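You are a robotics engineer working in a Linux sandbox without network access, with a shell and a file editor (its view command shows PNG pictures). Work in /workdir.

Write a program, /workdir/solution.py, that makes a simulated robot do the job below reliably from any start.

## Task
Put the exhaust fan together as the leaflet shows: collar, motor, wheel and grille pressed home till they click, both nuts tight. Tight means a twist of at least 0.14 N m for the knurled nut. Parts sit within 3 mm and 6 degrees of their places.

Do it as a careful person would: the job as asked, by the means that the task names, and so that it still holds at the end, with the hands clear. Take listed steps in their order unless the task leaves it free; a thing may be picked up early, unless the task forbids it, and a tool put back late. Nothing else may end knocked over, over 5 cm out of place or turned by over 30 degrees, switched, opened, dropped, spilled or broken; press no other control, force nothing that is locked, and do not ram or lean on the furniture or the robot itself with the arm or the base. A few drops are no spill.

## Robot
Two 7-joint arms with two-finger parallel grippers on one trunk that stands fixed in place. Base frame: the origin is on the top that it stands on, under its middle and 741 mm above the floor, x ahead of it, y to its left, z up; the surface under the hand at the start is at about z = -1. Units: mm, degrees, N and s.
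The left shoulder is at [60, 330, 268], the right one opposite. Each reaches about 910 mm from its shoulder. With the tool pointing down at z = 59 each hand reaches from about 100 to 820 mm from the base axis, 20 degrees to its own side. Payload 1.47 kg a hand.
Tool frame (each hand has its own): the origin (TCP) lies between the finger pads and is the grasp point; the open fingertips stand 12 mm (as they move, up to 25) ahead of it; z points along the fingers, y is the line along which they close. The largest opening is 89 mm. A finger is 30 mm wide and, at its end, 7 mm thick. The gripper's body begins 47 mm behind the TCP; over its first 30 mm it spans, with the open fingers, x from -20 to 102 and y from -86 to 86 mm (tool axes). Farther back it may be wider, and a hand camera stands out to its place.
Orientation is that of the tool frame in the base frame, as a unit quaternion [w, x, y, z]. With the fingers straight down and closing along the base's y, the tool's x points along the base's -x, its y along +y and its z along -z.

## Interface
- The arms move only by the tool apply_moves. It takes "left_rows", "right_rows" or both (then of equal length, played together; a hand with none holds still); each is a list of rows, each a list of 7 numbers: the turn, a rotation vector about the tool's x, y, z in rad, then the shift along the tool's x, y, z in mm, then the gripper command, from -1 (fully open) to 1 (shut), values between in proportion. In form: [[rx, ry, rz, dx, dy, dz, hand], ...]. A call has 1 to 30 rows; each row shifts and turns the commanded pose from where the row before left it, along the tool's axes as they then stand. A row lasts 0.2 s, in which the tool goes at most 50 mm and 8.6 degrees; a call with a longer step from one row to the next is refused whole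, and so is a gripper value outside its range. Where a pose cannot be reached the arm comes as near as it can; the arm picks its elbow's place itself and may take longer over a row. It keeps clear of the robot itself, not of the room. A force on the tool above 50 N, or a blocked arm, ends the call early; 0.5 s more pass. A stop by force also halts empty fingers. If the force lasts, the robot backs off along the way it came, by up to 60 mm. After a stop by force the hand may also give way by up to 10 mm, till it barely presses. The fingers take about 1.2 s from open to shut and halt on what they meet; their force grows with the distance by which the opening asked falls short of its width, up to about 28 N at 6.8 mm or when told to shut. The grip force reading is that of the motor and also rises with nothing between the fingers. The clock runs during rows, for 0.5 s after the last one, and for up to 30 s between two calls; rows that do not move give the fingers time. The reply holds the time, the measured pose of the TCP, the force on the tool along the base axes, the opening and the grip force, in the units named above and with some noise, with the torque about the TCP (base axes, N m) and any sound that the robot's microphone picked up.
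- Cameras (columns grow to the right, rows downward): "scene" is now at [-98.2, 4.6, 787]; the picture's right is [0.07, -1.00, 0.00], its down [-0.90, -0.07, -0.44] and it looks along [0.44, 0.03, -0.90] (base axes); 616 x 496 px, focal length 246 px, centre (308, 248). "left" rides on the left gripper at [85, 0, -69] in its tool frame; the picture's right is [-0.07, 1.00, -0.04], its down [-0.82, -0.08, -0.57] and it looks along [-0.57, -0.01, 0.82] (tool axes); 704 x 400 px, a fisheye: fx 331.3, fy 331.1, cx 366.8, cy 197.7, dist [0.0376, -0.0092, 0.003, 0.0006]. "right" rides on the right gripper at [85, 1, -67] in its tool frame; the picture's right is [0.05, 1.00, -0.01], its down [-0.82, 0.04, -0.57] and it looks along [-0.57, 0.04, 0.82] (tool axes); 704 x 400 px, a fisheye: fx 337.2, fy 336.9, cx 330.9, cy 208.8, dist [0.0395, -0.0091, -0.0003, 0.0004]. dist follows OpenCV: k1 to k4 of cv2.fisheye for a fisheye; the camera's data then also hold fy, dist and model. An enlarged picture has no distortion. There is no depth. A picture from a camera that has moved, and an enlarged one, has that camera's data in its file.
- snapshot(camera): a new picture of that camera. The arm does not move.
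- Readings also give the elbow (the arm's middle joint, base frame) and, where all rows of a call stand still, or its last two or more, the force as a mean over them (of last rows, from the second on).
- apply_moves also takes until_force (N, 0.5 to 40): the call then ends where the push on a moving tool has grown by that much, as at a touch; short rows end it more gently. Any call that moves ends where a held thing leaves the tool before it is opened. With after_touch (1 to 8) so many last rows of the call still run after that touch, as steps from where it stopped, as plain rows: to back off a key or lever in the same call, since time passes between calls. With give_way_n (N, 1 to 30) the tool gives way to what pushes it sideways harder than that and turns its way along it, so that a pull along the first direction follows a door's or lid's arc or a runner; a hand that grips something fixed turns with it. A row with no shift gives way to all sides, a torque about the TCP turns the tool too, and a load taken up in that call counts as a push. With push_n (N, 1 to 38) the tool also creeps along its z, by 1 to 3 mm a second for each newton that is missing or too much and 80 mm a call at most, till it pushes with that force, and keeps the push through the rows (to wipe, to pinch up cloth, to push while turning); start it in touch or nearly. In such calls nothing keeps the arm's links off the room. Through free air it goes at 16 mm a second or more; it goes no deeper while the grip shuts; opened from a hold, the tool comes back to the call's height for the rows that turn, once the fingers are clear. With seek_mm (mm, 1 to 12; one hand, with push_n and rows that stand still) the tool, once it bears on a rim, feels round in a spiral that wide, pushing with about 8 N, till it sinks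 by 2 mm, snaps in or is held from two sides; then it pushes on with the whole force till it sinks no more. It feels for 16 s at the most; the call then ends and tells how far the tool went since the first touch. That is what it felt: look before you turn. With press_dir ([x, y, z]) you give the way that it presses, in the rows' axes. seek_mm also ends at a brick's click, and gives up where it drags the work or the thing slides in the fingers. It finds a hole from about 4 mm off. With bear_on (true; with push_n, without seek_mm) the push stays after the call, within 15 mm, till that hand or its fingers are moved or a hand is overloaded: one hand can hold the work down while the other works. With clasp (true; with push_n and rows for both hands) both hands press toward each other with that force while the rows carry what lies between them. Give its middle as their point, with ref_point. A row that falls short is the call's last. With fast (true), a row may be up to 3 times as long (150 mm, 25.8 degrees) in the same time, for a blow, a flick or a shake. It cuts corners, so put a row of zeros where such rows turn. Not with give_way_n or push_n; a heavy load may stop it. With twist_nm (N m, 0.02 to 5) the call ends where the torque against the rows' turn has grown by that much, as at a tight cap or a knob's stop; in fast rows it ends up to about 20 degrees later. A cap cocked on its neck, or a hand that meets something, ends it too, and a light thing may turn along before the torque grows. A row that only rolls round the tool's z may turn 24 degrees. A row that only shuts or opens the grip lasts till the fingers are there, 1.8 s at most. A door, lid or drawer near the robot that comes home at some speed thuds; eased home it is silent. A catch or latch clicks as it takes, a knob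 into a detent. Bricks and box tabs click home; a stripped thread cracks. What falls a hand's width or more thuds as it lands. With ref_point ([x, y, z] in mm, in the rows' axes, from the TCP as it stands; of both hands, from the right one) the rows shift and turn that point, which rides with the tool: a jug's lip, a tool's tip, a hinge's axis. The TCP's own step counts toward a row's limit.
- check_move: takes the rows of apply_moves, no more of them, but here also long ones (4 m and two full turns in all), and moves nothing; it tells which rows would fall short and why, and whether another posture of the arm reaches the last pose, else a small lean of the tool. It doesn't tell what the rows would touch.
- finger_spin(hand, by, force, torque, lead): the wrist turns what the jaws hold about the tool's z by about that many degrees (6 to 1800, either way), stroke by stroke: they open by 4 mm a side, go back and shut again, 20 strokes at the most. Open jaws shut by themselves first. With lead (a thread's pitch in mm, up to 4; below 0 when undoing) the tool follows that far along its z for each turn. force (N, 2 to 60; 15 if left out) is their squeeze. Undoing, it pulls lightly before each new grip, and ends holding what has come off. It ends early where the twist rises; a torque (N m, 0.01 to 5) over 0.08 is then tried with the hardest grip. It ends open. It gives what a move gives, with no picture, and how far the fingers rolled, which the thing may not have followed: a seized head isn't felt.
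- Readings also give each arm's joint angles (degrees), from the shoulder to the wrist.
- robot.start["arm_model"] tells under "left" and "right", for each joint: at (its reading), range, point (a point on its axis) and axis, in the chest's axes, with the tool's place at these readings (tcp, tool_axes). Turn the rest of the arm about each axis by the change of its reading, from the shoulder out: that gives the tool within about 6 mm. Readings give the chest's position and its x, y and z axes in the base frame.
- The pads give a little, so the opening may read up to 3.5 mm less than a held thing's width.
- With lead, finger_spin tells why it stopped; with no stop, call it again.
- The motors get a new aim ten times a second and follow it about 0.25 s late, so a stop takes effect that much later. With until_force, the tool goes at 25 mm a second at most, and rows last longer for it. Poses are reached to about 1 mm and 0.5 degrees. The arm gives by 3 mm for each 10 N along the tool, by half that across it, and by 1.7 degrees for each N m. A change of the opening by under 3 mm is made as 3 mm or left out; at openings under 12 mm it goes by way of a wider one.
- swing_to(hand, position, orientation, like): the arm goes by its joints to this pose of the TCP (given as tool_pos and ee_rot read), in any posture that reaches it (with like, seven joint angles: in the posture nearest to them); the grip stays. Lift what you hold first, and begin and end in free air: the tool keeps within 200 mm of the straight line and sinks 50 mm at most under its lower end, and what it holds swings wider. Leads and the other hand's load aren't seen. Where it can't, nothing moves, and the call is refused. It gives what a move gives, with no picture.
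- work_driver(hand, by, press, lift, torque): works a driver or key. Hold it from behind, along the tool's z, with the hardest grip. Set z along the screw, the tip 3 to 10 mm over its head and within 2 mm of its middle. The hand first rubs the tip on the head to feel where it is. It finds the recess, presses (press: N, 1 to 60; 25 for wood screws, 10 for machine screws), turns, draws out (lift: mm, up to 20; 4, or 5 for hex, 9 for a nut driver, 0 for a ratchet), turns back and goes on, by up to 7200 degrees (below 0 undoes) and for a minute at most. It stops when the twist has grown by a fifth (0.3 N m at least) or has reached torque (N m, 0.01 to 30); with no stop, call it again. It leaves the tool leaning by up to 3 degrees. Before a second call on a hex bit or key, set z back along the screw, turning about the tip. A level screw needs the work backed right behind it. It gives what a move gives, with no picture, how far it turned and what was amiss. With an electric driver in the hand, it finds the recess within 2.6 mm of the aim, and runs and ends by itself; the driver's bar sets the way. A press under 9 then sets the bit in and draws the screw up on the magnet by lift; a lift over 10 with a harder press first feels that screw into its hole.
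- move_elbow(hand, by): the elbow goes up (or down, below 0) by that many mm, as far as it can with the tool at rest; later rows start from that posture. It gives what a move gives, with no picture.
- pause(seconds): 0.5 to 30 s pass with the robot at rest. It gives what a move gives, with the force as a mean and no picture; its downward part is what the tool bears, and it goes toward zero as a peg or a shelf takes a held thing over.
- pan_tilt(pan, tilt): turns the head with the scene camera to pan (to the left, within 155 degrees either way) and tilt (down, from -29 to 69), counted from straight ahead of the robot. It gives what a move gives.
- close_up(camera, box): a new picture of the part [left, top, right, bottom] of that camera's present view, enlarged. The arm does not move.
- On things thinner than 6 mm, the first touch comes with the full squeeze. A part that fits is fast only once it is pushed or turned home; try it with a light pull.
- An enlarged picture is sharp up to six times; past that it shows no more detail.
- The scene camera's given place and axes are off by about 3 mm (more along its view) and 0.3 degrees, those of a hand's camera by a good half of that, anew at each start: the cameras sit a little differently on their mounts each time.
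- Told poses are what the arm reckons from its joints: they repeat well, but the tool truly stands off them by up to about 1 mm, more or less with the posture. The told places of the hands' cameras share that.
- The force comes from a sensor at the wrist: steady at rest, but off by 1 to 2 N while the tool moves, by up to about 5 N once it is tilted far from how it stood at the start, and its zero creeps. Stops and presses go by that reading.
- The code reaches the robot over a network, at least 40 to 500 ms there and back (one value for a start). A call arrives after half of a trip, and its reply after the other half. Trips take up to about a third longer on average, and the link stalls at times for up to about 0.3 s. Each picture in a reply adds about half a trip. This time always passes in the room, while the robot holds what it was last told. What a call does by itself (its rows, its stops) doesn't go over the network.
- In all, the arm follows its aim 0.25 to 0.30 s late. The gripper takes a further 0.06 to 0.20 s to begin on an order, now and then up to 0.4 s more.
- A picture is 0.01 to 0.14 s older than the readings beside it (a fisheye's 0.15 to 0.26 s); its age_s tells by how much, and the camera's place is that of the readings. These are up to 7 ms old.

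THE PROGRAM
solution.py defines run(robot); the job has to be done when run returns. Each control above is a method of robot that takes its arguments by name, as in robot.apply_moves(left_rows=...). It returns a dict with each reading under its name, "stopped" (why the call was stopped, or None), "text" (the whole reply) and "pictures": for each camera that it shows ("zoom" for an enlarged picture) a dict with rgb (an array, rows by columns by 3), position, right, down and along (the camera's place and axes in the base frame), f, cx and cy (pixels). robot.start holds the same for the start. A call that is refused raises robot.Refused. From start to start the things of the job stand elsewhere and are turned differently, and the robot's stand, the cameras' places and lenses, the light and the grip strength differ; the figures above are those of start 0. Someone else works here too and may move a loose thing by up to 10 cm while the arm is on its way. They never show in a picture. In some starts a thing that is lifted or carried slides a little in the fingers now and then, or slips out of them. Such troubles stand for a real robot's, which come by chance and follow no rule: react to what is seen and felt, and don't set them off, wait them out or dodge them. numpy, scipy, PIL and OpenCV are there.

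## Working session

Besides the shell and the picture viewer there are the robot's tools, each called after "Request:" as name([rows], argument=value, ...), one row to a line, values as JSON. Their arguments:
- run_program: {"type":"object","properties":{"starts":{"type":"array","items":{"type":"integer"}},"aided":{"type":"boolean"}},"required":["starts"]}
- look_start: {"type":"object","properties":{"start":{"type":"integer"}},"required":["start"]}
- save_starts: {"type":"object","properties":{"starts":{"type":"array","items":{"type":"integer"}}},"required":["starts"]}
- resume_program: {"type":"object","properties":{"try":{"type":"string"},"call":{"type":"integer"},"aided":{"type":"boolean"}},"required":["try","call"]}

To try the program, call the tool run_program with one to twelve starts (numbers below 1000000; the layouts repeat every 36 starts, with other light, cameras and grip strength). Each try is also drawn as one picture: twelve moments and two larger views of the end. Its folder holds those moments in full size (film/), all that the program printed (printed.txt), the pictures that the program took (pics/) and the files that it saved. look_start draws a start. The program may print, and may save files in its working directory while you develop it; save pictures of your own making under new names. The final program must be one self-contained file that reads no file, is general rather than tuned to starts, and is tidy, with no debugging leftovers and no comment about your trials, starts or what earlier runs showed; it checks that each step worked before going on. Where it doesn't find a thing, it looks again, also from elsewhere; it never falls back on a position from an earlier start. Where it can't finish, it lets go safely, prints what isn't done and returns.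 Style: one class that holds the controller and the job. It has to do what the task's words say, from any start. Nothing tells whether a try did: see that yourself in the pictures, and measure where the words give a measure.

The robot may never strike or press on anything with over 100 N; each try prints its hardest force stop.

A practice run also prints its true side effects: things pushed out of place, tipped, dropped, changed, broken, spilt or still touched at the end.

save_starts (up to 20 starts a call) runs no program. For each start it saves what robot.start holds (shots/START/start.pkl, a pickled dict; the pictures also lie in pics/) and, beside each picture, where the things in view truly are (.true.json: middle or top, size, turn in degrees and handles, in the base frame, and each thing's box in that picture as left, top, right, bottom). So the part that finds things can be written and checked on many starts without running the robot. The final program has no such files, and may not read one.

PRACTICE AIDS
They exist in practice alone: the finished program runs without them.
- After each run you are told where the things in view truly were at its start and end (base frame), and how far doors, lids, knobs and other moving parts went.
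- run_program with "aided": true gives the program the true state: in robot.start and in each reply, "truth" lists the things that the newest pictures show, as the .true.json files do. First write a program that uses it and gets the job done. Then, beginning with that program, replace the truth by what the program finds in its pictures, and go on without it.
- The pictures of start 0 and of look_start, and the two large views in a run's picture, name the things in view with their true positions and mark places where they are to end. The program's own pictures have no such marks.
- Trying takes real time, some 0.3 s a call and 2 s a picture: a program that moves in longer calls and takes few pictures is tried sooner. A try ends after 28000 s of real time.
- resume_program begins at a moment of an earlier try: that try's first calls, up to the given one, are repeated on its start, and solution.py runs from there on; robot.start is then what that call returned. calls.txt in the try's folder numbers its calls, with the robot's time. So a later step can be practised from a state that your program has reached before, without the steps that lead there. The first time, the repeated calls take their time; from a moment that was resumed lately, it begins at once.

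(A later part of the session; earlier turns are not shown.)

```bash
cd /workdir && sed -n 500,965p src/e_job.py; cat src/f_run.py
```

```text
    def measure(self, name, view, *guesses):
        """Learns the exact place of a thing from a hand's view."""
        found = best_fit(self.shape(name), guesses, [view], self.things(name))
        self.note('measure', name, found, view)
        if found.seen > 0.1 and found.score < 0.45:
            self.lose(name, 'is no longer where it was')
        if found.score >= 0.45:
            self.poses[name] = found.pose
            self.measured.add(name)

    def measure_housing(self, hand):
        """Learns the housing's exact place, and with it the table's height."""
        view, pose = self.look(hand, 'housing'), self.poses['housing']
        if 'housing' not in self.measured:
            pose = fit(self.shape('housing'), pose, [view], (6, 6, 3, SURE, SURE, 2)).pose
            pose = self.right_way_round('housing', pose, [view])
        self.measure('housing', view, (pose, (2, 2, 1, SURE, SURE, 1)), (pose, (8, 8, 1, SURE, SURE, 4)))
        for name in set(self.poses) - self.measured:
            self.poses[name] = raised(self.poses[name], self.poses['housing'][2, 3] - self.table)
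        self.table = self.poses['housing'][2, 3]

    def visit_housing(self):
        """Looks at the housing from over its outlet, which shows even when it is covered."""
        hand = self.visit(apply(self.poses['housing'], (60, 0, 110)))
        self.measure_housing(hand)
        return hand

    def measure_load(self):
        """Learns how the part sits in the fingers; it may have slid between them."""
        name, hand = self.load.name, self.load.hand
        view, pads = self.look(hand, name, margin=35), self.tool(hand) @ shift(z=fingertip(self.load.width) - 8)
        guesses = [(self.poses[name], (slide, 0.2, slide, 0.2, 1.3 * slide, 0.2)) for slide in (1.5, 5, 11)]
        found = best_fit(shape_of(name), guesses, [view], frame=pads)
        self.note('load', name, found, view)
        if found.score < 0.4:
            raise RuntimeError(f'the {name} sits askew in the fingers')
        self.poses[name], self.load.tool = found.pose, inverse(found.pose) @ self.tool(hand)

    def get_ready(self):
        """Raises the arms out of the way, and learns from their fingers how the hands' cameras sit."""
        if not len(mat_points(make_view(self.lenses['scene'], np.eye(4), []))):
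            raise RuntimeError('the robot does not stand on the mat with the parts')
        for hand in HANDS:
            views = []
            for step in (lambda: self.move(hand, raised(self.tool(hand), 100)), lambda: self.swing(hand, self.homes[hand])):
                step()
                pixels = self.pixels(hand, apply(self.tool(hand), FINGER_OUTLINE.points))
                view = self.zoom(hand, pixels.min(0) - 35, pixels.max(0) + 35)
                views.append(changed(view, pose=self.mounts[hand], robot=[]))
            found = fit(FINGER_OUTLINE, np.eye(4), views, (2.5, 2.5, 2.8, 0.15, 0.15, 0.15), frame=self.mounts[hand])
            self.note('trim', found.score, to_step(found.pose))
            if found.score > 0.5:
                self.trims[hand] = inverse(found.pose @ self.mounts[hand]) @ self.mounts[hand]

    # ------------------------------------------------------------ choosing how to take a part

    def comes_free(self, name, pose, lifted):
        """Whether the part can go straight from one pose to the other."""
        skin, neighbours = shape_of(name).skin, self.obstacles(name) + self.stands()
        gaps = clearance(neighbours, np.linspace(apply(pose, skin), apply(lifted, skin), 6), enough=5.0)
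        return gaps.min() > gaps[0] - 1.5

    def ways_to_take(self, name, pose):
        """The hands and holds that can take the part at that pose, the easiest first."""
        ways, choices = [], holds(name, pose)
        for hand, opening in itertools.product(HANDS, {hold.opening for hold in choices}):
            group = [hold for hold in choices if hold.opening == opening]
            for back in (raised, drawn_back):
                costs = self.rate(hand, [hold.pose @ hold.tool for hold in group], opening, back, name)
                ways += [changed(hold, hand=hand, back=back, cost=hold.cost + cost) for hold, cost in zip(group, costs)
                         if np.isfinite(cost) and (back is raised or self.comes_free(
                             name, hold.pose, back(hold.pose @ hold.tool) @ inverse(hold.tool)))]
                group = [hold for hold, cost in zip(group, costs) if cost > 4]
        return sorted(ways, key=lambda way: way.cost)

    def best_place(self, way, poses, lift):
        """Of poses for the held part, the one that the hand reaches most easily from above."""
        costs = self.rate(way.hand, poses @ way.tool, min(way.width + 7, FULL_OPENING),
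                          lambda tools: raised(tools, lift), way.name)
        return SimpleNamespace(cost=costs.min(), pose=poses[np.argmin(costs)])

    def open_places(self, name):
        """The poses in the housing's frame at which the part counts as fitted."""
        return np.concatenate([shift(*place) @ likenesses(shape_of(name), 30)
                               for place in SEATS[name].places if place not in self.fitted.values()])

    def best_seat(self, way):
        """The part's easiest place for that hold, and how far above it the hand has to let go."""
        place, housing = SEATS[way.name], self.poses['housing']
        for height in np.arange(place.loose, max(place.entry - 25, place.loose + 1), 15):
            best = self.best_place(way, raised(housing @ self.open_places(way.name), height), place.clear - height)
            if np.isfinite(best.cost):
                break
        return SimpleNamespace(cost=1.5 * best.cost + height / 15, height=height,
                               pose=inverse(housing) @ raised(best.pose, -height))

    def direct_ways(self, ways, known):
        """The ways with the cost of fitting the part added; known keeps those costs by hand and kind of hold."""
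        for way in ways:
            if (way.hand, way.kind) not in known:
                known[way.hand, way.kind] = self.best_seat(way).cost
        return [changed(way, cost=way.cost + known[way.hand, way.kind]) for way in ways]

    def free_spots(self, name, hand):
        """Free places on the mat that this hand and the one nearest to the housing reach well, the best first."""
        radius, spots = shape_of(name).radius, self.mat_spots(20)
        spots = spots[self.inside_mat(spots) > 0.7 * radius + 20]
        room = clearance(self.obstacles(name) + self.stands(), spots[:, None], enough=300.0) - radius
        goal = self.poses.get('housing', self.poses[name])[:3, 3]
        shoulders = self.arms[hand].shoulder, min((arm.shoulder for arm in self.arms.values()), key=lambda s: norm(s - goal))
        costs = ((norm(spots - self.poses[name][:3, 3]) + norm(spots - goal)) / 700
                 + 6 * np.maximum(0, 1 - room / 80) ** 2 + 2 * np.maximum(0, 1 - self.inside_mat(spots) / 250) ** 2
                 + sum(weight * ((norm(spots[:, :2] - shoulder[:2]) - 430) / 200) ** 4
                       for weight, shoulder in zip((1, 0.5), shoulders)))
        return spread_out(spots, np.where(room > 8, costs, np.inf), 100)

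    def relay_way(self, name, ways, known):
        """A way to take the part, with a target: a pose on the mat from which it is easier to go on."""
        part, options = shape_of(name), []
        upright = part.rests[0] if name != 'flap' else None
        for rank, hand, rest in itertools.product(range(5), HANDS, part.rests[name == 'flap':]):
            if rank > 1 and cheapest(options) or options and cheapest(options).cost < 3 + 3 * rank:
                break
            suited = {way.kind: way for way in ways[::-1] if way.hand == hand and can_rest(way, rest)}
            spot = next(itertools.islice(self.free_spots(name, hand), rank, None), None) if suited else None
            if spot is None:
                continue
            twins = likenesses(part, 30) if rest is upright else np.eye(4)[None]
            for yaw in range(0, 360 // len(twins), 30):
                target = shift(*spot) @ turn('z', yaw) @ rest
                option = cheapest(changed(way, target=target, cost=way.cost + self.best_place(way, target @ twins, 70).cost)
                                  for way in sorted(suited.values(), key=lambda way: way.cost)[:5])
                if option:
                    onward = self.ways_to_take(name, target)
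                    righting = [changed(way, cost=way.cost + 10) for way in onward
                                if upright is not None and rest is not upright and can_rest(way, upright)]
                    if then := cheapest(self.direct_ways(onward, known) + righting):
                        options.append(changed(option, cost=option.cost + then.cost))
        return cheapest(options)

    def plan(self, name):
        """How to take the part, with a target where it first has to be put down there; None if there is no way."""
        place = apply(self.seating(name).pose, shape_of(name).points)
        around = [body for body in self.obstacles(name) + self.stands() if body[1] is not self.poses['housing']]
        if clearance(around, place[None])[0] < 5:
            return None
        ways, known = self.ways_to_take(name, self.poses[name]), {}
        direct = cheapest(changed(way, target=None) for way in self.direct_ways(ways, known))
        if direct and direct.cost < ways[0].cost + 6:
            return direct
        relay = self.relay_way(name, ways, known)
        return relay if not direct or relay and relay.cost + 3 < direct.cost else direct

    def would_help(self, name, thing, pose):
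        """Whether the part could be fitted with the other thing at that pose."""
        before, self.poses[thing] = self.poses[thing], pose
        way, self.poses[thing] = self.plan(name), before
        return way is not None

    # ------------------------------------------------------------ handling parts

    def pick(self, way):
        name, hand = way.name, way.hand
        self.travel(hand, way.back(way.pose @ way.tool), then=way.pose @ way.tool)
        self.grip(hand, way.opening)
        view = self.look(hand, name, margin=45)
        self.measure(name, view, *((way.pose, spread) for spread in (flat(5, 4), flat(12, 10), (5, 5, 4, 4, 4, 4))))
        self.poses[name] = self.right_way_round(name, self.poses[name], [view])
        if apart(way.pose, self.poses[name])[1] > 45:
            raise RuntimeError(f'the {name} lies another way round')
        tool = self.poses[name] @ way.tool
        short = self.move(hand, way.back(tool, 55), tool, until_force=6)
        if short > 3:
            self.misses.append((hand, tool))
            raise RuntimeError(f'the fingers did not get to the {name}')
        if abs(self.grip(hand, 0) - way.width + 1) > 3.5:
            self.misses.append((hand, tool))
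            self.grip(hand, way.opening)
            self.lose(name, 'was not between the fingers')
        self.load, self.heard = changed(way, tries=0), ''
        self.move(hand, way.back(tool), stride=10)

    def let_go(self, opening):
        hand, self.load = self.load.hand, None
        self.grip(hand, opening)
        self.move(hand, raised(self.tool(hand), 80), stride=12)

    def put_down(self, poses):
        """Sets the held part on the mat, at whichever of the poses is easiest."""
        name, hand, best = self.load.name, self.load.hand, self.best_place(self.load, poses, 70)
        if not np.isfinite(best.cost):
            return False
        self.travel(hand, raised(best.pose @ self.load.tool, 50), then=best.pose @ self.load.tool)
        with contextlib.suppress(RuntimeError):
            self.measure_load()
        if self.load:
            down = best.pose @ self.load.tool
            self.move(hand, raised(down, 35), raised(down, -6), stride=4, until_force=3)
            self.let_go(self.load.opening)
            self.poses[name] = best.pose
        return True

    def set_aside(self):
        """Frees the hand by putting its part down anywhere, in any way that it can lie."""
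        name, hand = self.load.name, self.load.hand
        rests = [rest for rest in shape_of(name).rests if can_rest(self.load, rest)] or shape_of(name).rests
        for spot in itertools.islice(self.free_spots(name, hand), 8):
            if self.put_down(np.array([shift(*spot) @ turn('z', yaw) @ rest for rest in rests for yaw in range(0, 360, 30)])):
                return
        raise RuntimeError(f'there is no room to put the {name} down')

    def shove_housing(self, wall, distance):
        """Pushes the housing along the mat with the shut fingers on a wall, whose frame has x outward."""
        best = self.best_hand([wall @ shift(122, 0, 82) @ turn('y', tilt) @ turn('z', yaw) @ turn('y', 180 + pitch)
                               @ shift(z=-fingertip(0)) for tilt in (0, -15) for yaw in (90, 270) for pitch in (0, -30, 30)], 0)
        self.travel(best.hand, raised(best.tool), then=best.tool)
        self.grip(best.hand, 0)
        if self.move(best.hand, best.tool, until_force=6) > 3:
            self.misses.append((best.hand, best.tool))
            raise RuntimeError('the fingers did not get to the housing')
        self.move(best.hand, shift(*-(distance + 16) * wall[:3, 0]) @ best.tool, until_force=20)
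        self.move(best.hand, *(shift(*12 * wall[:3, 0] + up * UP) @ self.tool(best.hand) for up in (0, 80)))
        self.forget('housing')
        self.survey('housing')
        self.visit_housing()

    def make_room(self, name):
        """Moves a loose part or the housing out of the way, so that the part can be taken and fitted."""
        housing, places = self.poses['housing'], np.array([self.poses[name], self.seating(name).pose])[:, :3, 3]
        for thing in [thing for thing in SEATS if thing in self.poses and thing not in (name, 'flap')]:
            if norm(places - self.poses[thing][:3, 3]).min() < 220 and self.would_help(name, thing, shift(z=-1000)):
                for way in self.ways_to_take(thing, self.poses[thing])[:1]:
                    self.pick(way)
                    return self.set_aside()
        for distance, side in itertools.product((45, 90), range(0, 360, 90)):
            wall = housing @ turn('z', side)
            shoved = shift(*-distance * wall[:3, 0]) @ housing
            if ((side or 'collar' not in self.fitted) and self.inside_mat(shoved[:3, 3]) > 140
                    and self.comes_free('housing', housing, shoved) and self.would_help(name, 'housing', shoved)):
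                return self.shove_housing(wall, distance)
        self.lose(name, 'lies where no hand can take it')

    def fetch(self, name):
        """Gets the part into a hand that can fit it."""
        for _ in range(5):
            way = self.plan(name)
            if not way:
                self.make_room(name)
                continue
            self.note('PLAN', name, way.hand, way.width, way.kind, round(way.cost, 1), way.target is not None)
            self.pick(way)
            if way.target is None:
                return
            if not self.put_down(way.target @ likenesses(shape_of(name), 30)):
                self.set_aside()
            if name not in self.poses:
                break
        raise RuntimeError(f'the {name} is not in hand')

    def insert(self, name):
        """Lowers the held part into its guide and lets go of it."""
        hand, place = self.load.hand, SEATS[name]
        self.load.tries += 1
        chosen = self.best_seat(self.load)
        if not np.isfinite(chosen.cost):
            raise RuntimeError(f'the {name} cannot be fitted as it is held')

        def over(height, out=0.0):
            return self.poses['housing'] @ shift(out, 0, height) @ chosen.pose @ self.load.tool

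        def left():
            self.note('left', to_step(inverse(self.poses['housing'] @ chosen.pose) @ self.poses[name]))
            return self.tool(hand)[2, 3] - over(0)[2, 3]

        out = 4 * (name == 'collar')
        self.travel(hand, over(place.clear, out), then=over(chosen.height))
        self.measure_load()
        if name in COVERS:
            found = fit(self.shape('housing'), self.poses['housing'], [self.look('scene', 'housing', margin=5)],
                        flat(5, 1), self.things('housing'))
            self.note('search', 'housing', found)
            if found.seen > 0.2 and found.score < 0.3:
                self.lose('housing', 'is no longer where it was')
        else:
            self.measure_housing(hand)
        if self.move(hand, over(place.clear, out), over(place.entry + 14, out), until_force=6) > 4:
            self.misses.append((hand, over(0)))
            raise RuntimeError(f'the {name} did not get down to its place')
        self.measure_load()
        self.move(hand, over(place.entry + 9))
        self.move(hand, over(place.entry + 3), over(chosen.height - 3), stride=3.5, until_force=4)
        if left() > min(chosen.height + 2, place.entry - 6):
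            self.push_down(hand, 8)
        entered = max(place.entry - 4, 0.5 * (place.entry + place.loose))
        if left() > entered:
            self.push_down(hand, 8, seek=True)
            self.push_down(hand, 12)
        if left() > entered:
            raise RuntimeError(f'the {name} did not go into its guide')
        self.let_go(self.load.width + 7)
        self.inspect(name, hand)

    def inspect(self, name, hand=None):
        """Looks how the part sits in the housing."""
        if name in COVERS:
            hand = self.visit_housing()
        else:
            hand = hand or self.visit((*self.poses[name][:2, 3], 80))
            self.measure_housing(hand)
        seating = self.seating(name)
        self.measure(name, self.look(hand, name, margin=35),
                     (raised(seating.pose, seating.height / 2), (SURE, SURE, 2 + seating.height / 3, 0.5, 0.5, 0.5)),
                     (self.poses[name], (4, 4, 4, 4, 4, 3)))

    def seating(self, name, pose=None):
        """How the part stands to the nearest of its places: how high above it, and whether it is in its guide."""
        within = inverse(self.poses['housing']) @ (self.poses[name] if pose is None else pose)
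        nearest = min(self.open_places(name), key=lambda place: sum(apart(place, within)))
        off = inverse(nearest) @ within
        turned = apart(nearest, within)[1] if shape_of(name).repeat else lean(off[:3, 2])
        return SimpleNamespace(place=tuple(nearest[:3, 3]), pose=self.poses['housing'] @ nearest, height=max(off[2, 3], 0),
                               near=norm(off[:2, 3]) < 20 and turned < 20,
                               guided=norm(off[:2, 3]) < 4 and turned < 7 and -4 < off[2, 3] < SEATS[name].entry - 1.5)

    def best_hand(self, tools, opening, left_out=None):
        """The hand and the one of the tool poses that it reaches most easily from above, upright if it can."""
        tools, options = np.array(tools), []
        for hand in HANDS:
            costs = (self.rate(hand, tools, opening, raised, left_out) + lean(-tools[:, :3, 2].T) / 10
                     + [np.dot(apart(self.tool(hand), tool), (0.003, 0.005)) for tool in tools])
            options.append(SimpleNamespace(hand=hand, tool=tools[np.argmin(costs)], cost=costs.min()))
        if not cheapest(options):
            raise RuntimeError('no hand reaches the place')
        return cheapest(options)

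    def press(self, name):
        """Presses the part home with the shut fingertips; tells how high above its place they felt it."""
        place, seating = SEATS[name], self.seating(name)
        top = self.poses['housing'] @ shift(*np.add(seating.place, place.top))
        tips = [turn('y', 180 + pitch) @ turn('x', roll) @ shift(12 * np.sign(pitch), -3 * np.sign(roll), -fingertip(0))
                for pitch in (0, -12, 12, -25, 25, -40, 40) for roll in (0, -12, 12)]
        best = self.best_hand([raised(top, seating.height + 6) @ turn('z', yaw) @ tip
                               for yaw in range(0, 360, 30) for tip in tips], 0)
        hand, home = best.hand, inverse(self.poses['housing']) @ raised(best.tool, -seating.height - 6)

        def over(height):
            return raised(self.poses['housing'] @ home, height)

        self.travel(hand, raised(best.tool), then=over(0))
        self.grip(hand, 0)
        if name != 'grille':
            self.measure_housing(hand)
        if (self.move(hand, over(seating.height + 40), over(seating.height + 10), until_force=6) > 3
                or self.move(hand, over(-4), stride=2.5, until_force=5) > seating.height + 11):
            self.misses.append((hand, best.tool))
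            raise RuntimeError(f'the fingers did not get to the {name}')
        for force in (8, 13, 18, 24, 30, 34, 38):
            self.push_down(hand, force)
            if 'snap' in self.heard or not place.clicks:
                break
        felt = self.tool(hand)[2, 3] - over(0)[2, 3]
        self.move(hand, over(felt + 80), stride=12)
        self.poses[name] = raised(seating.pose, felt)
        self.inspect(name, hand)
        return felt

    def tighten(self, name):
        """Screws down the nut that sits on its stud."""
        hold, seating = cheapest(hold for hold in holds(name, np.eye(4)) if lean(-hold.tool[:3, 2]) < 1), self.seating(name)
        best = self.best_hand(raised(seating.pose, seating.height + 1) @ likenesses(shape_of(name), 30) @ hold.tool,
                              hold.opening, name)
        hand, within = best.hand, inverse(self.poses['housing']) @ best.tool
        self.travel(hand, raised(best.tool), then=best.tool)
        self.grip(hand, hold.opening)
        self.measure_housing(hand)
        tool = self.poses['housing'] @ within
        if self.move(hand, raised(tool, 40), tool, until_force=6) > 3:
            self.misses.append((hand, tool))
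            raise RuntimeError(f'the fingers did not get to the {name}')
        for _ in range(5):
            stopped = self.call('finger_spin', hand=hand, by=1800, lead=NUT_PITCH, torque=NUT_TORQUE)['stopped']
            if stopped:
                break
        self.grip(hand, hold.opening)
        self.move(hand, raised(self.tool(hand), 80), stride=12)
        self.inspect(name, hand)
        if 'torque asked for' not in (stopped or ''):
            raise RuntimeError(f'the {name} did not come tight')

    def fasten(self, name):
        """Brings the part from its guide to its place, and checks that it is there."""
        if not self.seating(name).guided:
            raise RuntimeError(f'the {name} is not in its guide')
        if name.startswith('nut'):
            self.tighten(name)
        height = self.seating(name).height
        if SEATS[name].clicks or height > 1.5:
            height = self.press(name)
        self.note('REL', name, round(height, 1), to_step(inverse(self.seating(name).pose) @ self.poses[name]))
        if not self.seating(name).guided or height > 2.5:
            raise RuntimeError(f'the {name} is not down in its place')
        if SEATS[name].clicks and 'snap' not in self.heard:
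            raise RuntimeError(f'the {name} has not clicked')
        self.fitted[name] = self.seating(name).place
        del self.poses[name]

    def back_off(self):
        for hand in HANDS:
            if self.tool(hand)[2, 3] < 200:
                self.move(hand, raised(self.tool(hand), 70), until_force=15)

    def withdraw(self):
        """Puts down whatever is still held and takes both hands away."""
        with contextlib.suppress(RuntimeError):
            self.back_off()
            if self.load:
                self.set_aside()
        with contextlib.suppress(RuntimeError):
            if self.load:
                tool = self.tool(self.load.hand)
                self.move(self.load.hand, raised(tool, self.table - tool[2, 3]), until_force=3)
                self.let_go(self.load.opening)
        for hand in HANDS:
            with contextlib.suppress(RuntimeError):
                self.park(hand)

    # ------------------------------------------------------------ the job

    def install(self, name):
        self.heard, self.misses = '', []
        for attempt in range(ATTEMPTS):
            try:
                if attempt:
                    self.back_off()
                if self.load and (self.load.tries != 1 or name in COVERS or 'housing' not in self.measured):
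                    self.set_aside()
                    self.measured.discard('housing')
                self.dump(f'{name}_{attempt}')
                self.survey('housing', name)
                if not self.load:
                    if 'housing' not in self.measured:
                        self.visit_housing()
                    if self.seating(name).near:
                        self.inspect(name)
                    if not self.seating(name).guided:
                        self.fetch(name)
                if self.load:
                    self.insert(name)
                return self.fasten(name)
            except RuntimeError as trouble:
                print(f'Trying again, as {trouble}.')
                self.note('TROUBLE', trouble)
        raise RuntimeError(f'the {name} could not be fitted')

    def run(self):
        try:
            self.get_ready()
            for name in SEATS:
                self.install(name)
            print('The fan is assembled.')
        except RuntimeError as trouble:
            print(f'Stopped, as {trouble}. Not done: {", ".join(name for name in SEATS if name not in self.fitted)}.')
        self.withdraw()


def run(robot):
    FanAssembly(robot).run()
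```

```bash
cd /workdir && cat src/d_arm.py; cat dev/t_rest.py; cat dev/dev.py dev/x3.py; cat build.sh
```

```text
# ---------------------------------------------------------------- the robot's body

FULL_OPENING = 89.0


def fingertip(width):
    """How far the fingertips stand ahead of the TCP at this opening."""
    return np.sqrt(55.0 ** 2 - (width / 2 - 9.0) ** 2) - 30.0


def finger_solids(width):
    tip, inner = fingertip(width), width / 2
    return [solid for s in SIDES for solid in (
        box(15, (s * inner, s * (inner + 7)), (tip - 7.4, tip)),
        box(15, (s * inner, s * (inner + 12.7)), (tip - 38, tip - 7.4)))]


def palm_solids(width):
    """The finger joints, the gripper's body and the camera on its bracket."""
    tip, inner = fingertip(width), width / 2
    return [box(21, 42, (-77, -47)), box(38, 52, (-150, -77)), box((66, 104), 20, (-100, -50)),
            box((38, 95), 12, (-150, -100))] + [solid for s in SIDES for solid in (
                box(15, (s * inner, s * (inner + 25)), (tip - 52, tip - 38)),
                box(17, (s * (inner + 12), s * max(inner + 42, 58)), (-95, tip - 52)))]


@functools.cache
def hand_balls(width):
    """Points all over the hand and their radii."""
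    fingers = np.r_[skin_points(finger_solids(width), 16), creases(finger_solids(width), 5)[0]]
    palm = skin_points(palm_solids(width), 26)
    return np.r_[fingers, palm], np.r_[np.zeros(len(fingers)), np.full(len(palm), 6.0)]


# The outline of the open fingers, as a hand's camera sees it.
FINGER_OUTLINE = shape([line for s in SIDES for line in (
    box((-14.35, -14.35), (44.45 * s, 44.45 * s), (-23.6, 7.4)), box((-11.4, 13.3), (44.45 * s, 44.45 * s), (10.4, 10.4)),
    box((17.3, 17.3), (46.5 * s, 50.6 * s), (10.9, 10.9)), box((17.3, 17.3), (50.6 * s, 50.6 * s), (-6.6, 10.4)))], 0.5)

# Where a handle may lie on the pads, as (off their middle, behind their tips), the firmest first.
PAD_SPOTS = [(0, 14), (0, 11), (5, 11), (-5, 11), (0, 8), (6, 8), (-6, 8), (6, 5.5), (-6, 5.5), (10, 7), (-10, 7),
             (10, 4), (-10, 4), (13, 5), (-13, 5), (13, 2.5), (-13, 2.5)]
STEEPEST = 64


@functools.cache
def grips(name):
    """The ways to grip a part, leaving out those that differ by a likeness; each with its tool poses in the part's frame."""
    found, part = [], [(shape_of(name).hull, np.eye(4))]
    for number, place in enumerate(HANDLES[name.split()[0]]):
        opening = min(round(place.width + 14), FULL_OPENING)
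        hand = np.r_[hand_balls(opening)[0], creases(finger_solids(place.width + 5) + palm_solids(opening)[:1], 3)[0]]
        for frame, pitch in itertools.product(place.frames, range(0, 360, 15)):
            tools = np.array([frame @ turn('y', pitch) @ shift(x, 0, z - fingertip(place.width)) for x, z in PAD_SPOTS])
            free = clearance(part, carried(tools, hand), 1.9 + 3 * (hand[:, 2] < -45), 1.0) > 0
            if free.any():
                found.append(SimpleNamespace(tools=tools[free], costs=0.5 * min(number, 3) + (np.flatnonzero(free) / 12) ** 3,
                                             width=place.width, opening=opening))
    return found


def holds(name, pose):
    """The ways to grip a part from above where it lies, with the fingers clear of what it lies on."""
    part, found = shape_of(name), []
    floor = apply(pose, part.points)[:, 2].min()
    for (kind, grip), twin in itertools.product(enumerate(grips(name)), likenesses(part, 15)):
        first = pose @ twin @ grip.tools[0]
        if lean(-first[:3, 2]) < STEEPEST and (abs(first[2, 1]) < 0.14 or part.repeat and abs(first[2, 1]) < 0.6):
            for spot in np.flatnonzero(lowest_tips(pose @ twin @ grip.tools, grip.width) > floor + 1.5)[:1]:
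                found.append(SimpleNamespace(name=name, kind=(kind, spot), tool=twin @ grip.tools[spot], width=grip.width,
                                             opening=grip.opening, cost=grip.costs[spot], pose=pose))
    return found


def can_rest(hold, rest):
    """Whether a part that is held so can be set down in that way of lying."""
    tool = rest @ hold.tool
    return lean(-tool[:3, 2]) < STEEPEST and abs(tool[2, 1]) < 0.2 and lowest_tips(tool[None], hold.width)[0] > -5


def lowest_tips(tools, width):
    corners = np.array([(15 * a, (width / 2 + 10) * b, fingertip(width)) for a in SIDES for b in SIDES])
    return carried(tools, corners)[..., 2].min(1)


def limb(start, end, radius):
    """A cylinder from one point to another, as (solids, pose)."""
    length = norm(end - start)
    pose = shift(*start) @ turn('z', heading(end - start)) @ turn('y', lean((end - start) / length))
    return [tube(radius, (-0.7 * radius, length + 0.7 * radius))], pose


def make_arm(model, chest):
    tool = shift(*model['tcp'])
    tool[:3, :3] = Rotation.from_matrix(np.transpose(model['tool_axes'])).as_matrix()
    axes = np.array(model['axis']) @ chest[:3, :3].T
    low, high = np.array(model['range']).T
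    points = apply(chest, model['point'])
    return SimpleNamespace(at=np.array(model['at']), points=points, axes=axes / norm(axes)[:, None],
                           tool=chest @ tool, low=low, high=high, shoulder=points[0], sense=np.sign(axes[0, 2]))


def forward(arm, angles):
    """Tool poses, joint points and joint axes for rows of joint angles."""
    moved = np.tile(np.eye(4), (len(angles), 1, 1))
    points, axes = [], []
    for point, axis, change in zip(arm.points, arm.axes, np.radians(angles - arm.at).T):
        points.append(moved[:, :3, :3] @ point + moved[:, :3, 3])
        axes.append(moved[:, :3, :3] @ axis)
        twist = np.zeros((4, 4))
        twist[:3, :3] = [[0, -axis[2], axis[1]], [axis[2], 0, -axis[0]], [-axis[1], axis[0], 0]]
        twist[:3, 3] = -twist[:3, :3] @ point
        moved = moved @ (np.eye(4) + np.sin(change)[:, None, None] * twist
                         + (1 - np.cos(change))[:, None, None] * (twist @ twist))
    return moved @ arm.tool, np.stack(points, 1), np.stack(axes, 1)


def elbow_up(arm, poses):
    """First guesses of joint angles: the arm in an upright plane through the wrist."""
    reach = poses[:, :3, 3] - 247 * poses[:, :3, 2] - arm.shoulder
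    bearing = heading(reach.T)
    yaw = np.degrees(np.arctan2(poses[:, 1, 0] + poses[:, 0, 1], poses[:, 0, 0] - poses[:, 1, 1]))
    angles = np.tile([0.0, -10, 0, 120, 0, 70, 0], (len(poses), 1))
    angles[:, 0], angles[:, 6] = arm.sense * bearing, arm.sense * wrap(bearing - yaw)
    return angles


def solve(arm, poses, start=None):
    """Joint angles for tool poses, near the given ones, and which of the poses they reach."""
    poses = np.asarray(poses)
    angles = elbow_up(arm, poses) if start is None else np.array(np.broadcast_to(start, (len(poses), 7)), float)
    low, high = np.maximum(arm.low + 3, [-180, -100, -180, 30, -180, -180, -180]), arm.high - 3
    ease = np.array([1, 1, 0.25, 1, 1, 1, 1])
    busy = np.arange(len(poses))
    for _ in range(45):
        tools, points, axes = forward(arm, angles[busy])
        miss = np.c_[(poses[busy, :3, 3] - tools[:, :3, 3]) / 300,
                     Rotation.from_matrix(poses[busy, :3, :3] @ tools[:, :3, :3].transpose(0, 2, 1)).as_rotvec()]
        effect = np.concatenate([np.cross(axes, tools[:, None, :3, 3] - points) / 300, axes], 2) * ease[:, None]
        left = np.abs(miss).max(1) > 5e-4
        busy, miss, effect = busy[left], miss[left], effect[left]
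        if not len(busy):
            break
        change = ease * (effect @ np.linalg.solve(effect.transpose(0, 2, 1) @ effect + 5e-4 * np.eye(6),
                                                  miss[..., None]))[..., 0]
        change *= np.minimum(1, 0.35 / np.abs(change).max(1, keepdims=True))
        angles[busy] = np.clip(angles[busy] + np.degrees(change), low, high)
    return angles, ~np.isin(np.arange(len(poses)), busy)


def strain(arm, angles):
    """A cost for postures that are near a joint's end, near full stretch or twisted."""
    room = np.minimum(angles - arm.low, arm.high - angles)
    near_end = (np.maximum(0, 1 - room / [25, 25, 25, 14, 25, 25, 35]) ** 2).sum(-1)
    return (6 * near_end + 3 * np.maximum(0, 1 - (angles[..., 3] - 28) / 30) ** 2
            + (angles[..., 2] / 60) ** 2 + 0.3 * (angles[..., 6] / 175) ** 2)


def skeleton(arm, postures):
    """The arm's links as (start, end, radius), from the shoulder to the wrist, for rows of joint angles."""
    _, points, axes = forward(arm, postures)
    shoulder, _, upper, elbow, wrist, _, flange = points.transpose(1, 0, 2)
    _, inward, up, across, fore, hinge, out = arm.sense * axes.transpose(1, 0, 2)
    chain = [(shoulder, 54), (shoulder + 68 * inward, 52), (shoulder + 68 * inward + 90 * up, 52),
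             (shoulder + 150 * up, 52), (upper, 52), (elbow, 50), (elbow - 68 * across, 48),
             (wrist - 280 * fore - 68 * across, 46), (wrist - 200 * fore, 44), (wrist - 60 * fore, 46),
             (wrist + 45 * hinge, 46), (wrist - 45 * hinge, 46), (flange - 97 * out, 42), (flange, 42)]
    return [(start, end, radius) for (start, radius), (end, _) in zip(chain, chain[1:])]


def arm_balls(links):
    """Balls along the links, and their radii."""
    shares = np.linspace(0.25, 1, 4)[:, None]
    return (np.concatenate([a[:, None] + shares * (b - a)[:, None] for a, b, _ in links], 1),
            np.repeat([radius for _, _, radius in links], len(shares)))


def carried(tools, points):
    """Where points of the tool frame lie at each of the tool poses."""
    return points @ tools[:, :3, :3].transpose(0, 2, 1) + tools[:, None, :3, 3]


def clearance(bodies, points, radii=0.0, enough=60.0):
    """The least gap between each row of balls and the bodies; gaps beyond enough count as enough."""
    radii = np.broadcast_to(radii, points.shape[:-1])
    middles = points.mean(1)
    spans = (norm(points - middles[:, None]) + radii).max(1)
    least = np.full(len(points), enough)
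    for solids, pose in bodies:
        back = inverse(pose)
        low, high = np.min([s.low for s in solids], 0), np.max([s.high for s in solids], 0)
        local = apply(back, middles)
        rows = norm(local - np.clip(local, low, high)) < spans + least
        if rows.any():
            local = apply(back, points[rows])
            gaps = norm(local - np.clip(local, low, high)) - radii[rows]
            near = gaps <= np.maximum(least[rows, None], 0)
            gaps[near] = distance(solids, local[near]) - radii[rows][near]
            least[rows] = np.minimum(least[rows], gaps.min(1))
    return least


MAST = [([tube(55, (-10, 62)), box((-118, 66), 20, (84, 104)), tube(36, (62, 84))], np.eye(4)),
        limb(np.array([-14.0, 0, 100]), np.array([-148.0, 0, 730]), 18)]
ARM_BASE = [box(75, 75, (-15, 0)), tube(63, (0, 15)), tube(48, (0, 230)), box((-115, 0), 28, (0, 70))]
from dev.offline import *
print(len(hand_balls(30)[0]))
for name in sys.argv[1:]:
  part=shape_of(name)
  for k,rest in enumerate(part.rests):
    j,P,j.table=fake(0); j.poses=P; t0=time.time()
    for n in list(SEATS)[:list(SEATS).index(name)]:
        P[n]=P['housing']@j.open_places(n)[0]; j.fitted[n]=j.seating(n).place; del P[n]
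    P[name]=shift(*next(j.free_spots(name,'left')))@turn('z',40*k)@rest; s=''
    for _ in range(5):
        w=j.plan(name)
        if not w: s+='FAIL'; break
        s+=f"{w.hand[0]}{w.width:.0f}/{lean(-(w.pose@w.tool)[:3,2]):.0f}/spot{w.kind[1]}({w.cost:.0f})"
        if w.target is None: s+=f" seat lean {lean(-(j.best_seat(w).pose@w.tool)[:3,2]):.0f}"; break
        P[name]=w.target; s+=f'>{lean(w.target[:3,2]):.0f} '
    print(name,k,s,f'{time.time()-t0:.0f}s',flush=True)


# ================================================================ DEV HARNESS
import pickle, base64, time, traceback
from PIL import Image
np.set_printoptions(precision=2, suppress=True, linewidth=220)
SAVED = None
class Dev(FanAssembly):
    n = 0; k = 0
    def __init__(self, robot):
        self.logf = open('log.txt', 'w')
        if SAVED:
            self.__dict__.update(pickle.loads(base64.b64decode(SAVED))); self.robot = robot
            for l in self.lenses.values(): l['rgb'] = np.zeros(l['rgb'], np.uint8)
            self.call('pause', seconds=0.5)
        else:
            super().__init__(robot)
    def log(self, *a):
        print(*a, file=self.logf, flush=True)
    def dump(self, tag):
        d = {k: v for k, v in self.__dict__.items() if k not in ('robot', 'logf')}
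        d['lenses'] = {k: {**l, 'rgb': l['rgb'].shape} for k, l in self.lenses.items()}
        d['state'] = {k: v for k, v in self.state.items() if k != 'pictures'}; d['heard'] = ''
        if d['load']: d['load'] = SimpleNamespace(**{**vars(d['load']), 'back': None})
        pickle.dump(d, open(f'state_{self.n:03d}_{tag.replace(" ", "")}.pkl', 'wb')); self.log('== state', self.n, tag)
    def call(self, control, **a):
        try:
            r = super().call(control, **a)
        except RuntimeError as e:
            self.log('   RAISED in', control, e, self.state['clock'], self.tool(getattr(self,'h','left'))[:3,3], self.state['stopped']); self.n += 'refused' not in str(e); raise
        self.n += 1
        if 'left_tool_pos' in r and control != 'pan_tilt':
            h = a.get('hand') or ('left' if 'left_rows' in a else 'right' if 'right_rows' in a else getattr(self, 'h', 'left')); self.h = h
            extra = [l for l in r['text'].split('\n') if not l.startswith(('left_', 'right_', 'chest', 'head', 'clock')) and 'joints allow' not in l]
            opts = {k: v for k, v in a.items() if k not in ('hand', 'position', 'orientation', 'like', 'left_rows', 'right_rows')}
            q = f"q{np.round(r[h + '_joint angles']).astype(int).tolist()} dq{np.abs(np.subtract(r[h + '_joint angles'], a['like'])).max():.0f}" if control == 'swing_to' else f"F{r.get(h + '_mean force', r[h + '_contact_force'])} T{r[h + '_ft_torque']}"
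            if control != 'pause' or extra:
                self.log(f"{self.n} {r['clock']} {control[:5]} {h[0]} {r[h + '_tool_pos']} {q} w{r[h + '_gripper_width']}/{r[h + '_finger_force']}".replace(', ', ','), opts or '', ' '.join(extra).split('; the commanded')[0].replace('the force on the tool changed by as much as was asked','TOUCH'))
        return r
    def note(self, kind, *a):
        if kind in ('search', 'measure', 'load'):
            name, f = a[:2]
            if f is None: return self.log('  ', kind, name, None)
            d = to_step(inverse(self.poses[name]) @ f.pose) if name in self.poses else ''
            tag = ''
            if len(a) > 2:
                v = a[2]; self.k += 1; tag = f'o{self.k:03d}_{name.replace(" ", "")}.jpg'; im = v.rgb.copy()
                part = self.shape(name)
                pts = seen_edges(part, f.pose, v, self.things(name) if kind == 'measure' else [])[0]
                for u, w in np.round(project(v, apply(f.pose, pts))).astype(int): im[w, u] = (0, 255, 0)
                Image.fromarray(im).save(tag, quality=92, subsampling=0)
            self.log('  ', kind, name, f'{f.score:.2f}/{f.seen:.2f}', f.pose[:3, 3], 'd', d, tag)
        else:
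            self.log('  ', kind, *a)
            if kind == 'TROUBLE': self.log('   cpu', round(time.process_time()))
ATTEMPTS = 6
def run(robot):
    j=Dev(robot)
    try:
        if SAVED:
            for name in SEATS:
                if name not in j.fitted: j.install(name)
        else: j.run()
    except Exception: j.log(traceback.format_exc()); print('EXC')
    j.log('END cpu', round(time.process_time()))
#!/bin/bash
# build.sh            -> final;  build.sh tail.py [state.pkl] -> dev
cd /workdir
if [ -z "$1" ]; then cat src/[a-f]_*.py | python3 dev/strip.py > solution.py; exit; fi
cat src/[a-e]_*.py dev/dev.py > solution.py
if [ -n "$2" ]; then echo "SAVED = '$(base64 -w0 $2)'" >> solution.py; fi
cat $1 >> solution.py
python3 -m py_compile solution.py
```

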